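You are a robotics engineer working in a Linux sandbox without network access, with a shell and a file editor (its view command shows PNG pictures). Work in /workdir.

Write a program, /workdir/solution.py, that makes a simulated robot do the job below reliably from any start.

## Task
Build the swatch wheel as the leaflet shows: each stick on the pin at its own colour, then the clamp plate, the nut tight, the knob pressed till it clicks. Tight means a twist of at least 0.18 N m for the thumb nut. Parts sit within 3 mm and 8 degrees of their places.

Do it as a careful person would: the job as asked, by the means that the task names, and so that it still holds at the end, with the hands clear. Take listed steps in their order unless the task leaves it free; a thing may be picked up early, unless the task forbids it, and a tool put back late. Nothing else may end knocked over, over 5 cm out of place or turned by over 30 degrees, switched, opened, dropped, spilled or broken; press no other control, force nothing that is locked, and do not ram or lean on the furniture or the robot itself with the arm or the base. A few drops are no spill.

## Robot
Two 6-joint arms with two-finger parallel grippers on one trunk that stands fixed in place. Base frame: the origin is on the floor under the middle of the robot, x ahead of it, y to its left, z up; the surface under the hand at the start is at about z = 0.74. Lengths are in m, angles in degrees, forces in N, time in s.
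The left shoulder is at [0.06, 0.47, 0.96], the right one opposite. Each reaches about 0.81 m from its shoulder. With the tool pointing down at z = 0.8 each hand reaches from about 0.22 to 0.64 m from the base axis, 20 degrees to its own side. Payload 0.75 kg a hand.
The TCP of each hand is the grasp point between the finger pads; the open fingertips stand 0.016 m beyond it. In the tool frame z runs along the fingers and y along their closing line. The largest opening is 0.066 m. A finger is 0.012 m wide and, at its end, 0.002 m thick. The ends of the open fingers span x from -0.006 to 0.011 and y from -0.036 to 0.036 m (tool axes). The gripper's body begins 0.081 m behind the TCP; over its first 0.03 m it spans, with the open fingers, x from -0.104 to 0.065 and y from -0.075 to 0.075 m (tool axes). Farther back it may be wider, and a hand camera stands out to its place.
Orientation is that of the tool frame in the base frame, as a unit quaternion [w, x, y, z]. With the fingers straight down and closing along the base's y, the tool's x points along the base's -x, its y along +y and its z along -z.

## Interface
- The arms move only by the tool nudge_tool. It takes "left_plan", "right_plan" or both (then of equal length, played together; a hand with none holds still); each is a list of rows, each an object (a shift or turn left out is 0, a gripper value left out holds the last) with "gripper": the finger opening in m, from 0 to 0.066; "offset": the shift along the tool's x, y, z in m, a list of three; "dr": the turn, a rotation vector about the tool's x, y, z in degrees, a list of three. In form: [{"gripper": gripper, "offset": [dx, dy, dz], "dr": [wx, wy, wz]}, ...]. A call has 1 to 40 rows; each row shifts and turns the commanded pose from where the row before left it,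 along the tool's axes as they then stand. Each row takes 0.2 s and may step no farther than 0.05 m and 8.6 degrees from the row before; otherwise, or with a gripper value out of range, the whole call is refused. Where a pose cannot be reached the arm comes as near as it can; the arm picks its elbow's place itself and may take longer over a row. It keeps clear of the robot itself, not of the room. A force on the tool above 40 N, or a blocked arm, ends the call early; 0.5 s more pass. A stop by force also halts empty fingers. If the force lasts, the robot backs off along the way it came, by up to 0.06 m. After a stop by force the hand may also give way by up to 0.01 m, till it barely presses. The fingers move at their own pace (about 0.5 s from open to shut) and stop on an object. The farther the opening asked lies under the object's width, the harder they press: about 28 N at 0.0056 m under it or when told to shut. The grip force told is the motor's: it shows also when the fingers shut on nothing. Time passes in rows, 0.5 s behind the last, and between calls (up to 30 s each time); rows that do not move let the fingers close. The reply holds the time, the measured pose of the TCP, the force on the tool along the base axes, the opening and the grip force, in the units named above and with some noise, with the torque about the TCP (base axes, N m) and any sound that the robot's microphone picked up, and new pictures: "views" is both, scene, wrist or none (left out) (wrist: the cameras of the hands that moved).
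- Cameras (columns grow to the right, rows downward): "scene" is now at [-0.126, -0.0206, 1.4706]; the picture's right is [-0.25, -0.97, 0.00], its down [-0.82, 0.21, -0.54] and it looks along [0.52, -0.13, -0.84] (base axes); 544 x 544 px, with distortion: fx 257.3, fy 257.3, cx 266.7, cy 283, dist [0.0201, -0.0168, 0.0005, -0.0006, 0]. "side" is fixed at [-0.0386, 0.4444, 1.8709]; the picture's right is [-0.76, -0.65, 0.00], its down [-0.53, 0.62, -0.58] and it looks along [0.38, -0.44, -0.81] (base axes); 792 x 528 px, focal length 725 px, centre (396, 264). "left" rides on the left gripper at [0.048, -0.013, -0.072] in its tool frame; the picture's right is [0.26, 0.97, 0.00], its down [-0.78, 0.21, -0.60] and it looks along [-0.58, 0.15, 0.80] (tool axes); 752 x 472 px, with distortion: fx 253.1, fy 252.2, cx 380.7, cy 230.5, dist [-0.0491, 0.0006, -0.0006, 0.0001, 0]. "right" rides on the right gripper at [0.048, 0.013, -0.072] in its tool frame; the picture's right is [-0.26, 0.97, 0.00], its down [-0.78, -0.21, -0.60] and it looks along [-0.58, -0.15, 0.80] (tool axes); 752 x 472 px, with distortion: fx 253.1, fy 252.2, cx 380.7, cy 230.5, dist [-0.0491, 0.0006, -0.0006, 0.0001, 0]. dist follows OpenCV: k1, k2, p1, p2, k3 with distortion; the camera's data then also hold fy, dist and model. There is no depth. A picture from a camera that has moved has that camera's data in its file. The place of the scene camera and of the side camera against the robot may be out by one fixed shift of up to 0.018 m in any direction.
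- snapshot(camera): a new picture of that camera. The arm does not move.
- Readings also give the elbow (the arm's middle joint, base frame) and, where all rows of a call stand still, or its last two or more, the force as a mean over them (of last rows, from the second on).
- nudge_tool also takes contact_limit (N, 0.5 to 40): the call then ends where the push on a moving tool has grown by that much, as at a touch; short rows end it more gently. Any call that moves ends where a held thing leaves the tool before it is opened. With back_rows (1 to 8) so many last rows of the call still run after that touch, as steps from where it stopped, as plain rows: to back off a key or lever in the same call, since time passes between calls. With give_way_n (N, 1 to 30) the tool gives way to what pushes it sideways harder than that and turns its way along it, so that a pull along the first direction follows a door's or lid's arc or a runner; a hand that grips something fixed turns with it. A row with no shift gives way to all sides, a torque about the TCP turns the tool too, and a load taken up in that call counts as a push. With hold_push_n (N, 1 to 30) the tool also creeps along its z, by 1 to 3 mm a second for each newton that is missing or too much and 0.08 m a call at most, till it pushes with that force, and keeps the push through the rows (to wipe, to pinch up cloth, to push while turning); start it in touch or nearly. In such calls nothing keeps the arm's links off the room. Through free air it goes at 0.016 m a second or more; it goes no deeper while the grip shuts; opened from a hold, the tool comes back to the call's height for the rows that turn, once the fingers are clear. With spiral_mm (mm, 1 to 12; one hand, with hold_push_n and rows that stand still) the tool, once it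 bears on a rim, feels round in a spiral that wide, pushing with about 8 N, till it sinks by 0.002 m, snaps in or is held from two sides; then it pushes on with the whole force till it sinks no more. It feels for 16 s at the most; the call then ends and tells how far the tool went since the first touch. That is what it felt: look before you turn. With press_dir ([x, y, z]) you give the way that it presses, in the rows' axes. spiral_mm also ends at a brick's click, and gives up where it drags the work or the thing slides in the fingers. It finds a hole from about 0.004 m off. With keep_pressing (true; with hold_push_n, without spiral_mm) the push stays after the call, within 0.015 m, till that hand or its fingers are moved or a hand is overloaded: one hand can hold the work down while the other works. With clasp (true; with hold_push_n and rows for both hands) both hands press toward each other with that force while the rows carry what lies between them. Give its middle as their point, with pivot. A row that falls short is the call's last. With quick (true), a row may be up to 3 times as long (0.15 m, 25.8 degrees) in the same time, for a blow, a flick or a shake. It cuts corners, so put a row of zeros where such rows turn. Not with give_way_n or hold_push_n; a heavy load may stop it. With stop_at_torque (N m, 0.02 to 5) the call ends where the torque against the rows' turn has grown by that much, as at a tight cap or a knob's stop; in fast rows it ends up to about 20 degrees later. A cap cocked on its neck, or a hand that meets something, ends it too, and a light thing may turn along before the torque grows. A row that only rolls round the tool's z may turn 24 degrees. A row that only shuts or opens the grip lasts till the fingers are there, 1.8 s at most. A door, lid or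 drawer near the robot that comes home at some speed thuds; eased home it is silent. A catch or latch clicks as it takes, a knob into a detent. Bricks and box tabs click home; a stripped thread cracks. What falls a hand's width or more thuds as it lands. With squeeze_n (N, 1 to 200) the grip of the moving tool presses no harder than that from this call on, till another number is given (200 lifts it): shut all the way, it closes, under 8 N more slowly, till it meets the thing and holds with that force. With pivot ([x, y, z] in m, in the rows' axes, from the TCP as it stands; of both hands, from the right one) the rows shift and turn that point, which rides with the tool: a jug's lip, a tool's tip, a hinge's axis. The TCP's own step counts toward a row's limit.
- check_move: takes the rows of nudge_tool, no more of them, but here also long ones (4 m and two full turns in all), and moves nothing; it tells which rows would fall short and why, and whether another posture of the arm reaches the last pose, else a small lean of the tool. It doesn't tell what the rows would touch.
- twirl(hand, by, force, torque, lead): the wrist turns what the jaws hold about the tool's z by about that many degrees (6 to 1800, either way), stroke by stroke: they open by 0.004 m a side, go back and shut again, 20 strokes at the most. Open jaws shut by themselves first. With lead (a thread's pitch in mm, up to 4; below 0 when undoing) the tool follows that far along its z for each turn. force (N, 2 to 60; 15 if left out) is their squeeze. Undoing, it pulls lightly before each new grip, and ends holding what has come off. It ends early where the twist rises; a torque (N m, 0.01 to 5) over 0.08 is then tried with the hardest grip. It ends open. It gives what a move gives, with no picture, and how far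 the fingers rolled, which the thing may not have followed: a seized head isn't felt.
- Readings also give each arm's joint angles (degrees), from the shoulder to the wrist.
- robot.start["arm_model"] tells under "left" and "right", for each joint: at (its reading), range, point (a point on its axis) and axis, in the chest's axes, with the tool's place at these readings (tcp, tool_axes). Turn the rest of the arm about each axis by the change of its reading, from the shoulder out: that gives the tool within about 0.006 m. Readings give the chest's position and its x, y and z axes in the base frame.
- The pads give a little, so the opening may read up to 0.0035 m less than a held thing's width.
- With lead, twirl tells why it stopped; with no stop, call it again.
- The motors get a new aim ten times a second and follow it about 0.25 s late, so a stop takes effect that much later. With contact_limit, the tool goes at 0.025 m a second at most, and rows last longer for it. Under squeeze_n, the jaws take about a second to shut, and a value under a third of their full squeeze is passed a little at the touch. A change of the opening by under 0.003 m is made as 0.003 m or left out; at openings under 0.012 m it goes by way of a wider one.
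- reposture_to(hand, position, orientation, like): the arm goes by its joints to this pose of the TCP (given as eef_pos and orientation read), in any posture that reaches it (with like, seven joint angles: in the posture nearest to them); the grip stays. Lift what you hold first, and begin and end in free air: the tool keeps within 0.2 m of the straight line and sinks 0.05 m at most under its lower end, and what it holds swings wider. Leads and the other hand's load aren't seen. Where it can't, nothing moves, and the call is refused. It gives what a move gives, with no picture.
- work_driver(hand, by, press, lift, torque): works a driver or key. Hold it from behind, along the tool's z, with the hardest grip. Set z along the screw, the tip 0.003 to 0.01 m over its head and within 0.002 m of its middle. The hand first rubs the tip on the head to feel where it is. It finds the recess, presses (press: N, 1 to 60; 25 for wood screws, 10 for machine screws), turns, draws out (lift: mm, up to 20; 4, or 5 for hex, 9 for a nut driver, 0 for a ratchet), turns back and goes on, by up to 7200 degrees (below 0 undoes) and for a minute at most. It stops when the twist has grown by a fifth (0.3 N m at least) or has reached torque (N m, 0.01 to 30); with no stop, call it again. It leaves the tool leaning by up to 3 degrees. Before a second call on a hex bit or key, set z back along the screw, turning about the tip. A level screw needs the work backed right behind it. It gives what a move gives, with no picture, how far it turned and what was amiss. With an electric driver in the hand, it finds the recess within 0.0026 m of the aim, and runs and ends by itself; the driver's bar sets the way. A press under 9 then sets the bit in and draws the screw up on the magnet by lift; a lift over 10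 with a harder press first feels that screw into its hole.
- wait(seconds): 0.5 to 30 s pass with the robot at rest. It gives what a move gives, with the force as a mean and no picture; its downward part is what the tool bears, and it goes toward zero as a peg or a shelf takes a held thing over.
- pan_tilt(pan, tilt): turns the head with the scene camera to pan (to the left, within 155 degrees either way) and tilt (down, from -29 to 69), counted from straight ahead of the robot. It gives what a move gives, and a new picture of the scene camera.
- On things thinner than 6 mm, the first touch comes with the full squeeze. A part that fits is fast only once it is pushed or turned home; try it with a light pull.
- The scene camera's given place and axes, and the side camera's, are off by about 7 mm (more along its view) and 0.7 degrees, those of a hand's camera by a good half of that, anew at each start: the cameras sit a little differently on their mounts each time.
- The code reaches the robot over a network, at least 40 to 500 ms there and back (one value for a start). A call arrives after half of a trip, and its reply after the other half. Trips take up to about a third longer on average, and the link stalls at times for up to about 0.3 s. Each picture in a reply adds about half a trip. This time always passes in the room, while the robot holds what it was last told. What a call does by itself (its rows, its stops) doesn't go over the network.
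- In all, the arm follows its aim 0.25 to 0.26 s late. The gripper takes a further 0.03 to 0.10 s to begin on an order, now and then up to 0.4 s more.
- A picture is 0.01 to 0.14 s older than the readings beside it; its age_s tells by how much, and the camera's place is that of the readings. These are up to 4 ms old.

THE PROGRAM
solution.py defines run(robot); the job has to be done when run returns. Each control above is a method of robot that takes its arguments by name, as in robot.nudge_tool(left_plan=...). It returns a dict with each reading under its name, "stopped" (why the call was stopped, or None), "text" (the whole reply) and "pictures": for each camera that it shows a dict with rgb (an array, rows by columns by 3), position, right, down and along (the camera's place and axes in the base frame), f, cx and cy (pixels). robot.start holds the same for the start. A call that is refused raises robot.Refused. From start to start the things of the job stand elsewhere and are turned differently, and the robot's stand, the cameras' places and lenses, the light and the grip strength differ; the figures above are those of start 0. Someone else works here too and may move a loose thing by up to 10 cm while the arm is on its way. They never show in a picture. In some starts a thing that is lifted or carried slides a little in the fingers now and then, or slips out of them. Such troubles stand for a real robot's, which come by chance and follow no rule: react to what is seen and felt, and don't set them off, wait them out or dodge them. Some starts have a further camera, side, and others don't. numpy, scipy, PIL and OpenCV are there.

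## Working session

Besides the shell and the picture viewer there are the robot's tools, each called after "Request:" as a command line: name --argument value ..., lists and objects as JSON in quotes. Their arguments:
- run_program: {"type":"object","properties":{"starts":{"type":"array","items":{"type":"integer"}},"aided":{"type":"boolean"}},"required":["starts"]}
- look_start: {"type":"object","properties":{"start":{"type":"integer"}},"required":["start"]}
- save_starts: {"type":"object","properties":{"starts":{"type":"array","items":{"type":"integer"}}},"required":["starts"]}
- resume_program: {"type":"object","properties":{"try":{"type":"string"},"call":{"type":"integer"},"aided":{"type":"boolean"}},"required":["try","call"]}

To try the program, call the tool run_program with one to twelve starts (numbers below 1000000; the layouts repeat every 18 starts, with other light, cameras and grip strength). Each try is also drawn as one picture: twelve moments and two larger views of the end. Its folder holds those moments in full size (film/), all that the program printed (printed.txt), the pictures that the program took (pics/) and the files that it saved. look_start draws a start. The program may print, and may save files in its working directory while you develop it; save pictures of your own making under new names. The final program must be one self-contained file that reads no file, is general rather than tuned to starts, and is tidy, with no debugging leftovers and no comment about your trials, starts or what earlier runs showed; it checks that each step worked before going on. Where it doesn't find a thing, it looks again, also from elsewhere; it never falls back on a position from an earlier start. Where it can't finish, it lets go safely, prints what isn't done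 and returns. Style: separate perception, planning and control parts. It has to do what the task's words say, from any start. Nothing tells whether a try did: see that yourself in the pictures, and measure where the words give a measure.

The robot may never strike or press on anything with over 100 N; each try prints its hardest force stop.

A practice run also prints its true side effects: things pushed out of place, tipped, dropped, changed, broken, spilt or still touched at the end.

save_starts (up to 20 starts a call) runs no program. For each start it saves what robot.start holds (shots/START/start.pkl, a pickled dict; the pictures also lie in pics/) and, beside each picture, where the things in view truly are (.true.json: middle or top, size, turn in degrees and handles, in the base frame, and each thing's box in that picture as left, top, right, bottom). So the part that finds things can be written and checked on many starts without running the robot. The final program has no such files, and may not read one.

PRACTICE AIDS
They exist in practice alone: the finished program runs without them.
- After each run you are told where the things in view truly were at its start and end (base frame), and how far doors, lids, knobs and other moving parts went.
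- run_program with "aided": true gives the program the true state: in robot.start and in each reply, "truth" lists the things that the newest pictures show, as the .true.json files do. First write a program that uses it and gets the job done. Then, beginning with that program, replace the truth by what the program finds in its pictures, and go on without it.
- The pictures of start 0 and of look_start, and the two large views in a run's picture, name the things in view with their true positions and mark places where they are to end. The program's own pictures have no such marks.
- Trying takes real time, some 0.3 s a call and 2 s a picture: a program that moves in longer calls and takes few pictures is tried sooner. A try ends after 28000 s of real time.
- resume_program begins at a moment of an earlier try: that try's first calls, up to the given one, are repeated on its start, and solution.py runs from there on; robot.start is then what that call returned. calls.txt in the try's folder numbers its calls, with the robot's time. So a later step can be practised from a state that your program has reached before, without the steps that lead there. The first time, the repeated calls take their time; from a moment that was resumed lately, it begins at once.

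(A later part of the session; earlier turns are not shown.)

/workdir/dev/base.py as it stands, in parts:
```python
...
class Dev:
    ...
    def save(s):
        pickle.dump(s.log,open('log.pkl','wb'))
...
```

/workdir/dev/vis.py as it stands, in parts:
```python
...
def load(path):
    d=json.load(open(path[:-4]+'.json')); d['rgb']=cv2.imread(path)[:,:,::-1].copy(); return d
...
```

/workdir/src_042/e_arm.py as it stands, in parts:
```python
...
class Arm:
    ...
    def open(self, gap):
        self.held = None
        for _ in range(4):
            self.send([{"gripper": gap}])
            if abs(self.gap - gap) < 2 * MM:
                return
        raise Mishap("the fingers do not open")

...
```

```bash
cd /workdir && cat src/d_kinematics.py
```

```text
# ======================================================================================
# Planning: what an arm can reach, and how
# ======================================================================================

class Kinematics:
    """Waist, shoulder, elbow, forearm roll, wrist pitch and wrist roll of one arm."""

    JOINTS = [0, 1, 3, 4, 5, 6]
    GRIPPER_MIDDLE, GRIPPER_RADIUS = (0.014, 0, -0.115), 0.092
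    BODY_EDGE = (0.151, 0.881)      # x and z of the body's upper front edge

    def __init__(self, start, side):
        model = start["arm_model"][side]
        chest = pose(np.array(start["chest axes"]).T, start["chest position"])
        self.home = np.array(model["at"])[self.JOINTS]
        self.range = np.array(model["range"])[self.JOINTS]
        self.points = apply(chest, model["point"])[self.JOINTS]
        self.axes = unit(np.array(model["axis"])[self.JOINTS] @ chest[:3, :3].T)
        self.tool = chest @ pose(Rotation.from_matrix(np.array(model["tool_axes"]).T).as_matrix(), model["tcp"])
        self.shoulder = self.points[1]

    def _chain(self, q):
        rotations = Rotation.from_rotvec(self.axes * (q - self.home)[:, None], degrees=True).as_matrix()
        t, axes, points = np.eye(4), [], []
        for axis, point, rotation in zip(self.axes, self.points, rotations):
            axes.append(t[:3, :3] @ axis)
            points.append(apply(t, point))
            t = t @ pose(rotation, point - rotation @ point)
        t = t @ self.tool
        return t, np.hstack([np.cross(axes, t[:3, 3] - np.array(points)), axes]).T

    def forward(self, q):
        return self._chain(q)[0]

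    def solve(self, target, seed):
        """The joint angles nearest to seed that give the pose, or None."""
        q = np.array(seed, float)
        for _ in range(30):
            t, jacobian = self._chain(q)
            move, rotation = difference(target, t)
            error = np.r_[move, np.radians(rotation)]
            if np.abs(error).max() < 1e-6:
                return q
            step = np.degrees(np.linalg.solve(jacobian.T @ jacobian + 1e-6 * np.eye(6), jacobian.T @ error))
            q += step * min(1.0, 25.0 / np.abs(step).max())
        return None

    def posture(self, target):
        """The elbow-up posture for a pose, or None."""
        waist = self.bearing(target[:3, 3] - 0.2 * target[:3, 2]) - self.bearing(self.points[5])
        seed = np.array([self.home[0] + waist * np.sign(self.axes[0, 2]), 35.0, 75.0, 0.0, 70.0, 0.0])
        seed[5] = rotvec(inverse(self.forward(seed)) @ target)[2] * np.sign(self.axes[5] @ self.tool[:3, 2])
        q = self.solve(target, seed)
        if q is not None:
            q[5] = wrap(q[5])
        return q

    def bearing(self, point):
        return heading(point - self.shoulder)

    def room(self, target):
        """How far the posture for a pose stays inside the joints' useful ranges; the wrist's roll needs least.

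        Two millimetres between the gripper and the robot's own body count as a degree.
        """
        q = self.posture(target)
        if q is None:
            return -90.0
        low = np.maximum(self.range[:, 0], [-175, -30, 27, -75, 16, -175])
        high = np.minimum(self.range[:, 1], [175, 70, 135, 75, 126, 175])
        clearance = norm(np.maximum(apply(target, self.GRIPPER_MIDDLE)[::2] - self.BODY_EDGE, 0)) - self.GRIPPER_RADIUS
        return float(min((np.minimum(q - low, high - q) * [1, 1, 1, 1, 1, 4]).min(), clearance / (2 * MM)))


def fingers_down(position, yaw):
    """A tool pose with its x axis, the camera's side, toward yaw."""
    return flat(position, yaw) @ turn(x=180)


def leaning(t, toward, lean):
    """The pose tipped about its origin, so that the fingertips swing toward a heading."""
    return displaced(t, 0, polar(lean, toward - 90))


TRAVEL_HEIGHT = TABLE + 0.135
HOVER = 0.04
AMPLE = 7.0             # with so many degrees of room in its joints, an arm needs no better posture
MOST_LEAN = 40          # leaning farther, the hand's body would come down to the work
BENCH = 0.31            # at this x the wheel is clear of the robot and the boards, and both hands reach it upright
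SHORT_WAY = 0.011       # the wheel is not drawn by less than this
STICK_GRIP = 23 * MM    # from a stick's hole to where it is held
STROKE = 300            # how far the wrist turns the nut with one grip
# Where a hole is tried, one place after another, about where its peg is thought to be.
SEEKING = polar(np.array([0, 0, 0, 0.9, 0.9, 0.9, 0.9, 0.9, 0.9, 1.7, 1.7, 1.7, 1.7]) * MM, 137.5 * np.arange(13))
PAD = shift(-4 * MM, 0, -16 * MM)       # from the middle of the fingertips' ends to the TCP
NUT_HOLD = shift(z=0.016) @ turn(x=180)     # the nut in the tool frame, while it is turned


def headroom(arm, t):
    """The room that the joints have at a pose and above it."""
    return -1.0 if t is None else min(arm.room(t), arm.room(raised(t, HOVER)))


def first_good(candidates, room, enough=AMPLE):
    """The first candidate with enough room; else the one with clearly the most, or None if none has any."""
    best, most = None, 0.0
    for candidate in candidates:
        value = room(candidate)
        if value >= enough:
            return candidate
        if value > most:
            best, most = candidate, value + 0.5
    return best


def roomiest(arm, candidates, enough=AMPLE):
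    return first_good(candidates, lambda t: headroom(arm, t), enough)


def lifted(arm, t, height, enough=-10):
    """The pose raised, and drawn in as far as it takes to have enough room."""
    inward = polar(-1, arm.kin.bearing(t[:3, 3]))
    drawn = [displaced(t, UP * height + inward * distance) for distance in (0, 0.015, 0.03, 0.05)]
    return max(drawn, key=lambda t: min(3 * round(arm.room(t) / 3), enough))


def overhead(arm, t):
    return lifted(arm, t, max(TRAVEL_HEIGHT - t[2, 3], 0), enough=15)


def parking(arm):
    return fingers_down([0.35, 0.46 * arm.sign, TRAVEL_HEIGHT + 0.02], 180)


def viewpoint(arm, spot, distance, swivel=0.0):
    """A tool pose from which the camera sees a spot clear of the fingers."""
    bearing = arm.kin.bearing(spot)
    sight = arm.mount[:3, 3] + distance * unit(np.array([-0.2, 0.05 * arm.sign, 1.0]))
    poses = (leaning(fingers_down(spot, bearing + 180 + swivel), bearing, lean) @ shift(*-sight)
             for lean in (0, 8, 16, 24, 32, 40, -10, -20))
    return roomiest(arm, (raised(t, max(TRAVEL_HEIGHT - t[2, 3], 0)) for t in poses), 5)


def search_spots(near):
    """Places all over the table's reachable part, the nearest first."""
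    spots = [np.array([x, y, BOARD]) for x in (0.26, 0.38, 0.5, 0.61) for y in np.arange(-0.5, 0.51, 0.2)]
    return sorted(spots, key=lambda spot: norm(spot - near))


def supply_spots(part):
    """Where the search for a part begins: the sticks are laid out in front of the round parts."""
    return [np.array([0.485 if isinstance(part, Stick) else 0.6, y, BOARD + 4 * MM]) for y in (-0.24, -0.4, 0.18, 0.34)]


def stick_grip(stick, lean=0.0, twist=0.0):
    """Across the shaft, with the camera over the hole and the fingertips a little under the underside."""
    return stick @ shift(STICK_GRIP, 0, -2.5 * MM) @ turn(z=twist) @ turn(y=180 + lean) @ PAD


def round_grip(part, t, toward, lean):
    """From above with the pads' middles on the part, and the fingertips swung toward a heading.

    A part that lies aslant is taken with the closing line square to its axis.
    """
    grip = leaning(fingers_down(apply(t, UP * (part.grip_floor + 7 * MM)), toward + 180), toward, lean)
    axis = (inverse(grip) @ t)[:3, 2]
    if abs(axis[1]) > 0.13:
        grip = grip @ turn(z=(heading(axis) + 90) % 180 - 90)
    depth = (4.5 - 5 * np.sin(np.radians(lean))) / np.cos(np.radians(lean)) * MM
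    return grip @ shift(z=depth) @ PAD


def grips_for(arm, part, t):
    """The ways in which an arm can take a part that lies at a pose, the handiest first."""
    if isinstance(part, Stick):
        stick = flat(t[:3, 3], heading(t[:3, 0])) if tilt_of(t) < 6 else t
        grips = [roomiest(arm, (stick_grip(stick, lean, twist) for twist in (0, 3, -3, 6, -6, 8, -8)))
                 for lean in (0, 3, -3, 6, -6, 9, -9, 12, 15, 18, 21, 24)]
    else:
        bearing = arm.kin.bearing(t[:3, 3])
        grips = [roomiest(arm, (round_grip(part, t, bearing, lean) for lean in range(0, MOST_LEAN, 3)))]
    rooms = [headroom(arm, grip) for grip in grips]
    return [grip for grip, room in zip(grips, rooms) if room > 0 and room >= min(4, max(rooms))]


def grip_for(arm, part, t, wheel):
    """The handiest grip that also leaves room to thread the part onto the wheel; None if it cannot be taken."""
    grips = grips_for(arm, part, t)
    best = first_good(grips, lambda grip: room_to_thread(arm, wheel, part, expected_hold(part, grip, t)))
    return grips[0] if grips and best is None else best


def expected_hold(part, grip, t):
    """A part's pose in the tool frame once the closing fingers have lined it up."""
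    hold = inverse(grip) @ t
    if isinstance(part, Stick):
        along = hold[:3, 0]
        hold = pose(rot([0, np.degrees(np.arctan2(-along[2], along[0])), 0]), hold[:3, 3])
    else:
        hold = displaced(hold, 0, [np.degrees(np.arctan(hold[1, 2] / hold[2, 2])), 0, 0])
    hold[1, 3] = 0.0
    return hold


def drag_goal(wheel, place):
    """From between the boards the wheel is first drawn nearly straight back; a turn allows for the arm's give."""
    (move, (_, _, yaw)), back = difference(place, wheel), wheel[0, 3] - place[0, 3]
    aside = np.clip(move[1], -back / 4, back / 4) if back > 0.06 else move[1]
    return displaced(wheel, [-back, aside, 0], UP * (yaw + np.clip(yaw, -3, 3)) * (back < 0.15))


def uncovering(wheel, part, t):
    """Where to draw the wheel if a part has fallen under it or its sticks; else None."""
    away = wheel[:3, 3] - apply(t, (STICK_GRIP * isinstance(part, Stick), 0, 0))
    if away[2] < 0.03 or norm(away[:2]) > 0.13:
        return None
    return displaced(wheel, [0, np.copysign(np.sqrt(0.15 ** 2 - away[0] ** 2), away[1]) - away[1], 0])


def post_grip(arm, wheel, height, goal):
    """Across the post so that a finger pushes it toward the goal, as nearly as the reach allows."""
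    middle = wheel[:3, 3] + UP * height
    bearing = arm.kin.bearing(middle)
    aside = (heading(goal[:3, 3] - middle) - bearing) % 180 - 90
    ways = [(bearing + share * aside, lean) for share in (1, 0.75, 0.5, 0) for lean in range(0, 45, 4)]
    return roomiest(arm, (leaning(fingers_down(middle, toward + 180), toward, lean) @ shift(-3.5 * MM)
                          for toward, lean in ways + [(bearing, lean) for lean in (48, 52, 56)]), 5)


def rim_grip(arm, wheel):
    """Straight down across the rim, between the places of two sticks."""
    middles = apply(wheel, polar((RIM_INNER + RIM_OUTER) / 2, np.arange(18, 360, 36), -5.5 * MM))
    return roomiest(arm, (fingers_down(middle, heading(middle - wheel[:3, 3]) + 90 * arm.sign) @ PAD
                          for middle in sorted(middles, key=lambda middle: norm(middle - arm.kin.shoulder))))


def wheel_grip(arm, wheel, goal, fitted):
    """The grip for moving the wheel to a goal, and the width there. The post would slip in a mere turn."""
    if norm((goal - wheel)[:2, 3]) < SHORT_WAY:
        return rim_grip(arm, wheel), RIM_OUTER - RIM_INNER
    if Nut.name in fitted:
        return post_grip(arm, wheel, NUT_SEAT + 0.017, goal), Nut.width
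    if Plate.name in fitted:
        return post_grip(arm, wheel, 0.031, goal), Plate.width
    return post_grip(arm, wheel, 0.027, goal), 2 * POST_RADIUS


def drag_route(arm, wheel, goal):
    """The tool poses that take the gripped wheel toward a goal, as far as they can be reached."""
    (move, rotation), grip, route = difference(goal, wheel), inverse(wheel) @ arm.pose, []
    for share in np.linspace(0, 1, int(max(norm(move) / 0.012, norm(rotation) / 4)) + 2)[1:]:
        t = displaced(wheel, share * move * [1, 1, 0], share * rotation) @ grip
        if headroom(arm, t) < 2 and len(route) > 2:
            break
        route.append(t)
    return route


def upright_holds(arm, place, hold):
    """Tool poses that hold a part upright at a place, the handiest first."""
    yaw = arm.kin.bearing(place) + 180 - heading(inverse(hold)[:3, 0])
    return [flat(place, yaw + swivel) @ inverse(hold) for swivel in (0, 25, -25, 50, -50, 80, -80, 110, -110)]


def laying_pose(arm, spot, hold):
    """The tool pose that lays a part down level, or else tipped no more than it must be to fall flat; or None."""
    poses = [(t, rotvec(righting(-t[:3, 2]))) for t in upright_holds(arm, spot, hold)]
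    return roomiest(arm, (displaced(t, 0, unit(upward) * max(norm(upward) - lean, 0))
                          for lean in (MOST_LEAN - 5, MOST_LEAN / 2) for t, upward in poses))


def threading_pose(arm, wheel, part, hold):
    """The tool pose that holds a part on the tip of its pin or post, or None."""
    if tilt_of(hold) < 180 - MOST_LEAN:
        return None
    if isinstance(part, Stick):
        return roomiest(arm, [wheel @ seat(part.name) @ shift(z=PIN_HEIGHT) @ inverse(hold)])
    return roomiest(arm, upright_holds(arm, wheel[:3, 3] + UP * POST_HEIGHT, hold))


def room_to_thread(arm, wheel, part, hold):
    return headroom(arm, threading_pose(arm, wheel, part, hold))


def turning_grip(arm, wheel, height):
    """Straight down about the nut at a height, with the wrist wound back for a stroke."""
    return flat(wheel[:3, 3] + UP * height, arm.kin.bearing(wheel[:3, 3]) + 180 + STROKE / 2) @ inverse(NUT_HOLD)


def pressing_pose(arm, wheel):
    """With the shut fingertips on the knob's top."""
    top = wheel[:3, 3] + UP * (KNOB_SEAT + KNOB_HEIGHT)
    return fingers_down(top, arm.kin.bearing(top) + 180) @ PAD


def room_for(tasks, wheel):
    """The least room that the arms have for threading; a task is an arm, a part, and the holds to choose from."""
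    least = AMPLE
    for arm, part, holds in tasks:
        most = -1.0
        for hold in holds:
            most = max(most, room_to_thread(arm, wheel, part, hold))
            if most >= least:
                break
        least = min(least, most)
        if least <= 0:
            break
    return least


def bench_place(tasks, wheel):
    """A pose for the wheel, other than the one it has, that suits the tasks; None if there is none."""
    ways = sorted(product((0, 20), (0, 12, -12, 28, -28, 55, -55), (0, 8, -8, 16, -16, 24, -24)),
                  key=lambda way: np.abs(way).sum())
    places = [flat([BENCH + x * MM, y * MM, wheel[2, 3]], heading(wheel[:3, 0]) + yaw) for x, y, yaw in ways]
    places = [place for place, (_, _, yaw) in zip(places, ways) if yaw or norm((place - wheel)[:2, 3]) > SHORT_WAY]
    return first_good(places, lambda place: room_for(tasks, place))
```

```bash
cd /workdir && sed -n 214,234p runs/044_start312/calls.txt | tr '\n' ';'; echo; echo; sed -n 28,80p runs/044_start321/calls.txt | tr '\n' ';'; echo; sed -n 185,200p runs/044_start321/calls.txt | tr '\n' ';'; echo; sed -n 258,273p runs/044_start321/calls.txt | tr '\n' ';'; cat > dev/mont.py <<'EOF'
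import sys,glob
from PIL import Image, ImageDraw
out=sys.argv[1]; items=sys.argv[2:]
W,H=470,295
m=Image.new("RGB",(3*W,((len(items)+2)//3)*H))
for i,it in enumerate(items):
    s,n=it.split(":")
    p=glob.glob(f"runs/04[34]_start{s}/pics/{int(n):03d}_*.png")[0]
    im=Image.open(p).convert("RGB").resize((W,H))
    ImageDraw.Draw(im).text((4,4),it,fill=(255,255,0))
    m.paste(im,((i%3)*W,(i//3)*H))
m.save(out)
EOF
python3 dev/mont.py v/final_044_a.png 312:220 312:225 312:232 321:40 321:48 321:58 321:190 321:193 321:263 314:530 314:533 314:536
```

```text
214 326.8 s nudge_tool;215 327.8 s nudge_tool;216 328.9 s nudge_tool;217 330.0 s nudge_tool;218 331.7 s nudge_tool;219 332.8 s nudge_tool;220 332.9 s snapshot;221 334.8 s nudge_tool;222 337.2 s reposture_to;223 339.9 s reposture_to;224 342.0 s nudge_tool;225 342.2 s snapshot;226 344.6 s nudge_tool;227 346.3 s nudge_tool;228 347.5 s nudge_tool;229 348.6 s nudge_tool;230 350.1 s nudge_tool;231 350.2 s snapshot;232 352.0 s nudge_tool;233 354.9 s reposture_to;234 355.1 s snapshot;

28 43.0 s reposture_to;29 43.1 s snapshot;30 45.6 s reposture_to;31 47.9 s reposture_to;32 49.2 s nudge_tool;33 49.2 s snapshot;34 50.9 s nudge_tool;35 51.8 s nudge_tool;36 53.4 s nudge_tool;37 54.8 s reposture_to;38 55.9 s nudge_tool;39 56.0 s snapshot;40 57.1 s nudge_tool;41 58.7 s nudge_tool;42 59.7 s nudge_tool;43 62.5 s nudge_tool;44 63.8 s nudge_tool;45 64.8 s nudge_tool;46 66.3 s nudge_tool;47 67.3 s nudge_tool;48 67.3 s snapshot;49 69.3 s nudge_tool;50 71.0 s reposture_to;51 73.3 s reposture_to;52 74.4 s nudge_tool;53 74.5 s snapshot;54 75.8 s nudge_tool;55 77.1 s nudge_tool;56 78.1 s nudge_tool;57 82.1 s nudge_tool;58 83.2 s nudge_tool;59 84.2 s nudge_tool;60 86.0 s nudge_tool;61 86.9 s nudge_tool;62 87.0 s snapshot;63 88.5 s nudge_tool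;64 90.0 s reposture_to;65 90.0 s snapshot;66 92.4 s reposture_to;67 94.7 s reposture_to;68 94.7 s snapshot;69 97.2 s reposture_to;70 99.5 s reposture_to;71 99.5 s snapshot;72 102.3 s reposture_to;73 105.2 s reposture_to;74 107.3 s nudge_tool;75 107.4 s snapshot;76 109.6 s nudge_tool;77 111.1 s nudge_tool;78 112.1 s nudge_tool;79 113.0 s nudge_tool;80 114.4 s nudge_tool;
185 242.4 s nudge_tool;186 243.4 s nudge_tool;187 244.4 s nudge_tool;188 245.3 s nudge_tool;189 246.9 s nudge_tool;190 248.1 s nudge_tool;191 248.1 s snapshot;192 249.6 s nudge_tool;193 251.8 s reposture_to;194 254.7 s reposture_to;195 256.9 s nudge_tool;196 256.9 s snapshot;197 259.2 s nudge_tool;198 260.7 s nudge_tool;199 261.9 s nudge_tool;200 262.9 s nudge_tool;
258 334.4 s snapshot;259 336.1 s nudge_tool;260 338.7 s reposture_to;261 341.6 s reposture_to;262 343.8 s nudge_tool;263 343.8 s snapshot;264 346.1 s nudge_tool;265 347.7 s nudge_tool;266 348.6 s nudge_tool;267 349.6 s nudge_tool;268 351.1 s nudge_tool;269 351.2 s snapshot;270 352.9 s nudge_tool;271 355.1 s reposture_to;272 355.1 s snapshot;273 357.6 s nudge_tool;
```

View /workdir/v/final_044_a.png

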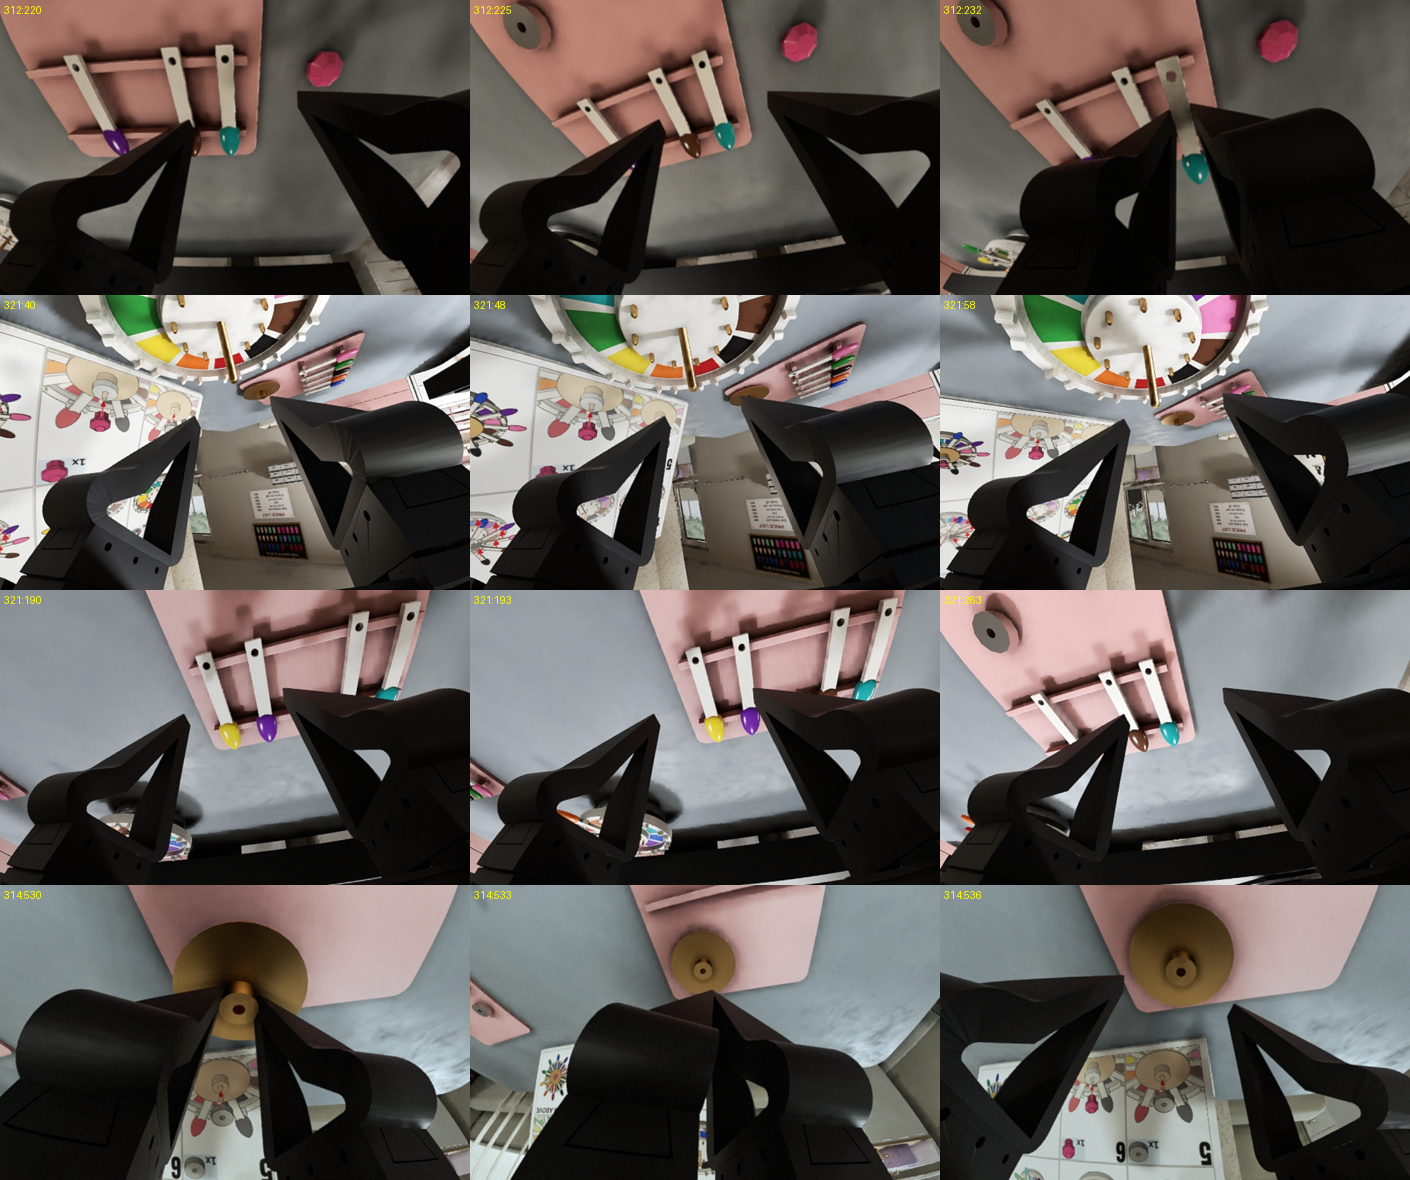

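```bash
cd /workdir && python3 - <<'EOF'
import glob,os
def between(s,a,b):
    r=glob.glob(f"runs/04[34]_start{s}")[0]
    pics=[int(os.path.basename(p)[:3]) for p in sorted(glob.glob(r+"/pics/*.png")) if not os.path.basename(p).startswith("000")]
    it=iter(pics); out=[]; cur=0
    for l in open(r+"/calls.txt"):
        w=l.split()
        if not w or not w[0].isdigit(): continue
        if w[-1]=="snapshot": cur=next(it); t=f"[P{cur}]"
        else: t=w[-1][:3]+f"@{w[1]}"
        if a<=cur<b or (cur==b and t.startswith("[")): out.append(t)
    print(s," ".join(out))
between(312,17,64); between(312,215,232); between(312,440,464); between(312,490,503); between(321,35,58); between(318,606,629)
EOF
python3 - <<'EOF'
import pickle,glob
d=pickle.load(open(sorted(glob.glob("/workdir/shots/*/start.pkl"))[0],"rb"))
print(d["arm_model"]["right"]["range"])
EOF
python3 dev/mont.py v/final_044_b.png 318:616 318:619 318:621 318:352 318:418 318:482 312:29 312:34 312:46
```

```text
312 [P17] rep@26.1 [P20] rep@29.5 rep@31.6 [P24] rep@37.7 rep@40.2 nud@41.3 [P29] nud@42.5 nud@44.0 nud@45.7 [P34] nud@47.1 nud@48.8 nud@49.9 nud@55.6 nud@56.9 nud@58.0 nud@59.9 nud@61.0 [P46] nud@63.3 rep@65.2 rep@67.6 [P51] rep@70.4 rep@72.6 [P54] rep@75.2 rep@77.6 [P58] rep@80.7 rep@83.7 nud@86.0 [P64]
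312 [P215] nud@274.8 rep@276.9 rep@280.0 nud@282.3 [P220] nud@284.5 rep@289.7 nud@292.0 [P225] nud@294.6 nud@296.2 nud@297.3 nud@298.4 nud@300.1 [P232]
312 [P440] [P441] nud@581.6 rep@584.0 [P444] rep@586.9 [P446] rep@589.4 rep@591.7 [P449] rep@593.5 [P451] rep@596.6 rep@598.7 [P454] rep@600.7 nud@602.8 [P458] nud@605.3 nud@607.4 nud@609.1 nud@610.2 nud@611.6 [P464]
312 [P490] nud@644.2 rep@646.3 rep@648.7 nud@650.8 [P495] nud@653.2 [P497] nud@655.5 nud@657.2 nud@658.3 nud@659.8 nud@661.3 [P503]
321 [P35] rep@45.6 rep@47.9 nud@49.2 [P40] nud@50.9 nud@51.8 nud@53.4 rep@54.8 nud@55.9 [P48] nud@57.1 nud@58.7 nud@59.7 nud@62.5 nud@63.8 nud@64.8 nud@66.3 nud@67.3 [P58]
318 [P606] rep@948.0 nud@950.3 [P609] nud@953.4 nud@955.4 nud@956.7 nud@958.0 nud@959.7 [P616] nud@963.1 rep@964.5 [P619] nud@967.9 [P621] nud@970.8 nud@973.1 nud@975.4 nud@977.4 nud@978.8 nud@980.3 nud@982.1 [P629]
[[-175.0, 175.0], [-104.0, 70.0], [0.0, 0.0], [2.0, 178.0], [-175.0, 175.0], [-105.0, 126.0], [-175.0, 175.0]]
```

View /workdir/v/final_044_b.png

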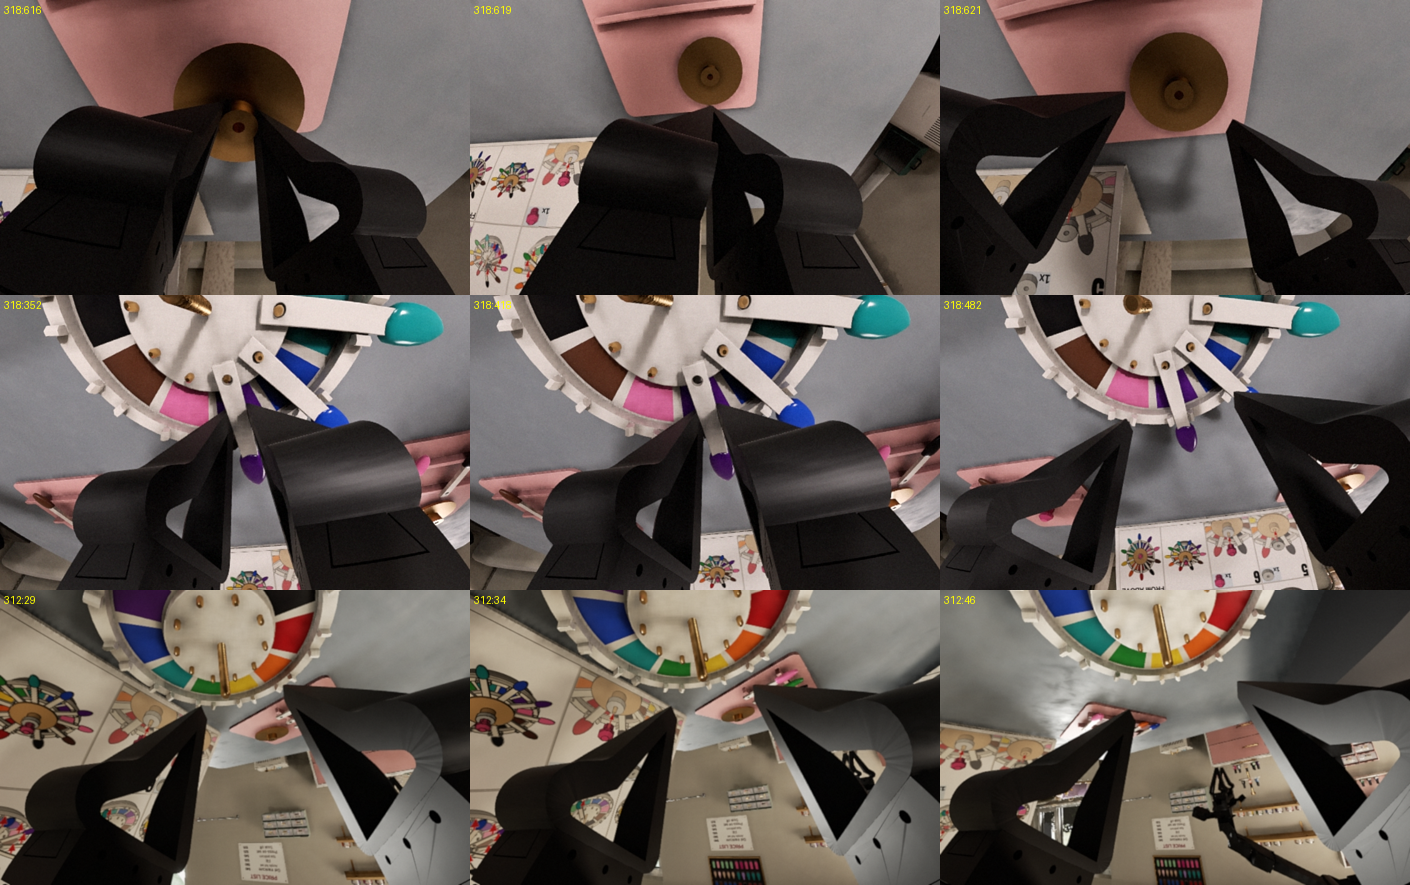

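```bash
cd /workdir && python3 - <<'EOF'
import glob,json,os,subprocess
from PIL import Image, ImageDraw
items=[]
for s,k in ((303,8),(305,3),(319,7)):
    r=glob.glob(f"runs/04[34]_start{s}")[0]
    seq=[]
    for p in sorted(glob.glob(r+"/pics/*.json")):
        n=os.path.basename(p)[:-5].split("_")
        if n[0]=="000": continue
        pos=json.load(open(p))["position"]
        seq.append((int(n[0]),n[1][0],"W" if abs(pos[1])<0.13 and pos[0]<0.44 else "b"))
    groups=[]
    for e in seq:
        if groups and groups[-1][-1][1]==e[1]: groups[-1].append(e)
        else: groups.append([e])
    st=[g for g in groups if g[0][2]=="b" and sum(e[2]=="W" for e in g)>=4 or (len(g)>=6 and g[-1][2]=="W" and sum(e[2]=="W" for e in g)>=4)]
    print(s,[f"{e[0]}{e[1]}{e[2]}" for e in st[k]])
runs=sorted(glob.glob("runs/044_start*"))
W,H=376,236
m=Image.new("RGB",(4*W,3*H))
for i,r in enumerate(runs):
    im=Image.open(sorted(glob.glob(r+"/pics/*.png"))[-1]).convert("RGB").resize((W,H))
    ImageDraw.Draw(im).text((4,4),r[-3:],fill=(255,255,0))
    m.paste(im,((i%4)*W,(i//4)*H))
m.save("v/final_044_last.png")
EOF
```

```text
303 ['445rb', '451rb', '454rW', '456rW', '463rW', '471rW']
305 ['163rb', '172rb', '175rW', '178rW', '189rW', '197rW']
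319 ['335lb', '342lb', '345lW', '348lW', '356lW', '363lW', '366lW', '369lW', '371lW', '375lW', '381lW', '382lW', '384lW', '395lW', '406lW', '415lW']
```

View /workdir/v/final_044_last.png

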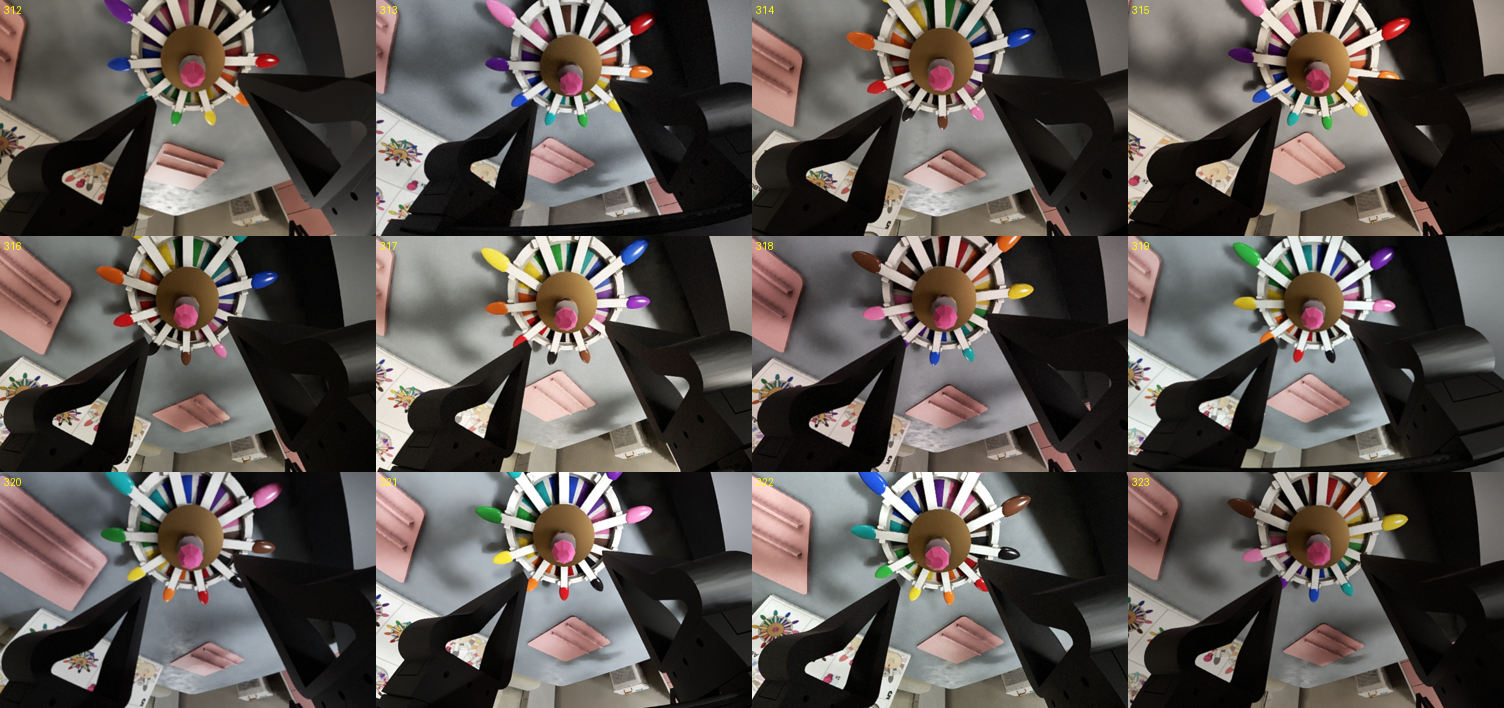

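```bash
cd /workdir && python3 - <<'EOF'
import glob,json,os
from PIL import Image, ImageDraw
m=Image.new("RGB",(3*500,3*330))
for row,s in enumerate((303,305,319)):
    r=glob.glob(f"runs/04[34]_start{s}")[0]
    runs=[[]]
    for p in sorted(glob.glob(r+"/pics/*.json")):
        if os.path.basename(p).startswith("000"): continue
        pos=json.load(open(p))["position"]
        if abs(pos[1])<0.13 and pos[0]<0.44: runs[-1].append(p[:-5]+".png")
        elif runs[-1]: runs.append([])
    g=max(runs[1:-4],key=len)
    print(s,[os.path.basename(p)[:5] for p in g])
    nums=[int(os.path.basename(p)[:3]) for p in g]
    k=next(i for i in range(3,len(g)-1) if nums[i+1]-nums[i]<5)
    for col,p in enumerate((g[k],g[k+1],g[-1])):
        im=Image.open(p).convert("RGB").crop((200,0,560,238)).resize((500,330))
        ImageDraw.Draw(im).text((4,4),f"{s} {os.path.basename(p)}",fill=(255,0,0))
        m.paste(im,(col*500,row*330))
m.save("v/final_reseat.png")
EOF
cmp solution.py runs/044_start323/solution.py && cmp solution.py runs/043_start300/solution.py && echo "delivered file = tested file"
```

```text
303 ['454_r', '456_r', '463_r', '471_r', '478_l', '484_l', '485_l', '487_l', '499_l', '511_l', '526_l', '531_l']
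305 ['215_l', '217_l', '229_l', '237_l', '241_l', '248_l', '249_l', '251_l', '259_l', '267_l', '277_l', '285_l']
319 ['345_l', '348_l', '356_l', '363_l', '366_l', '369_l', '371_l', '375_l', '381_l', '382_l', '384_l', '395_l', '406_l', '415_l']
delivered file = tested file
```

View /workdir/v/final_reseat.png

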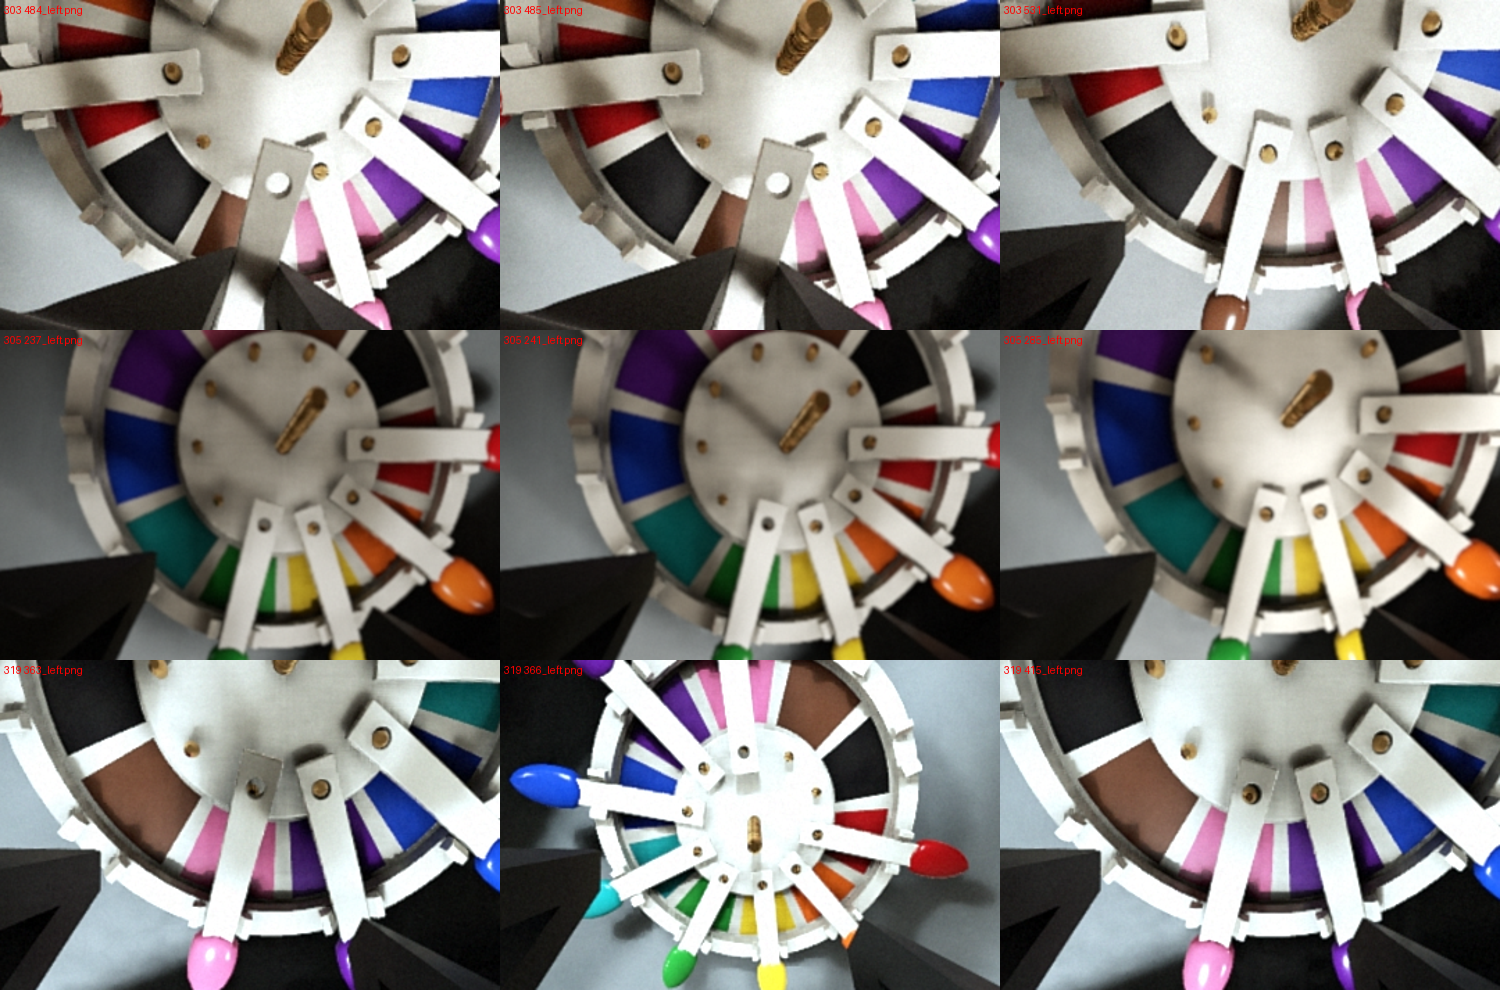

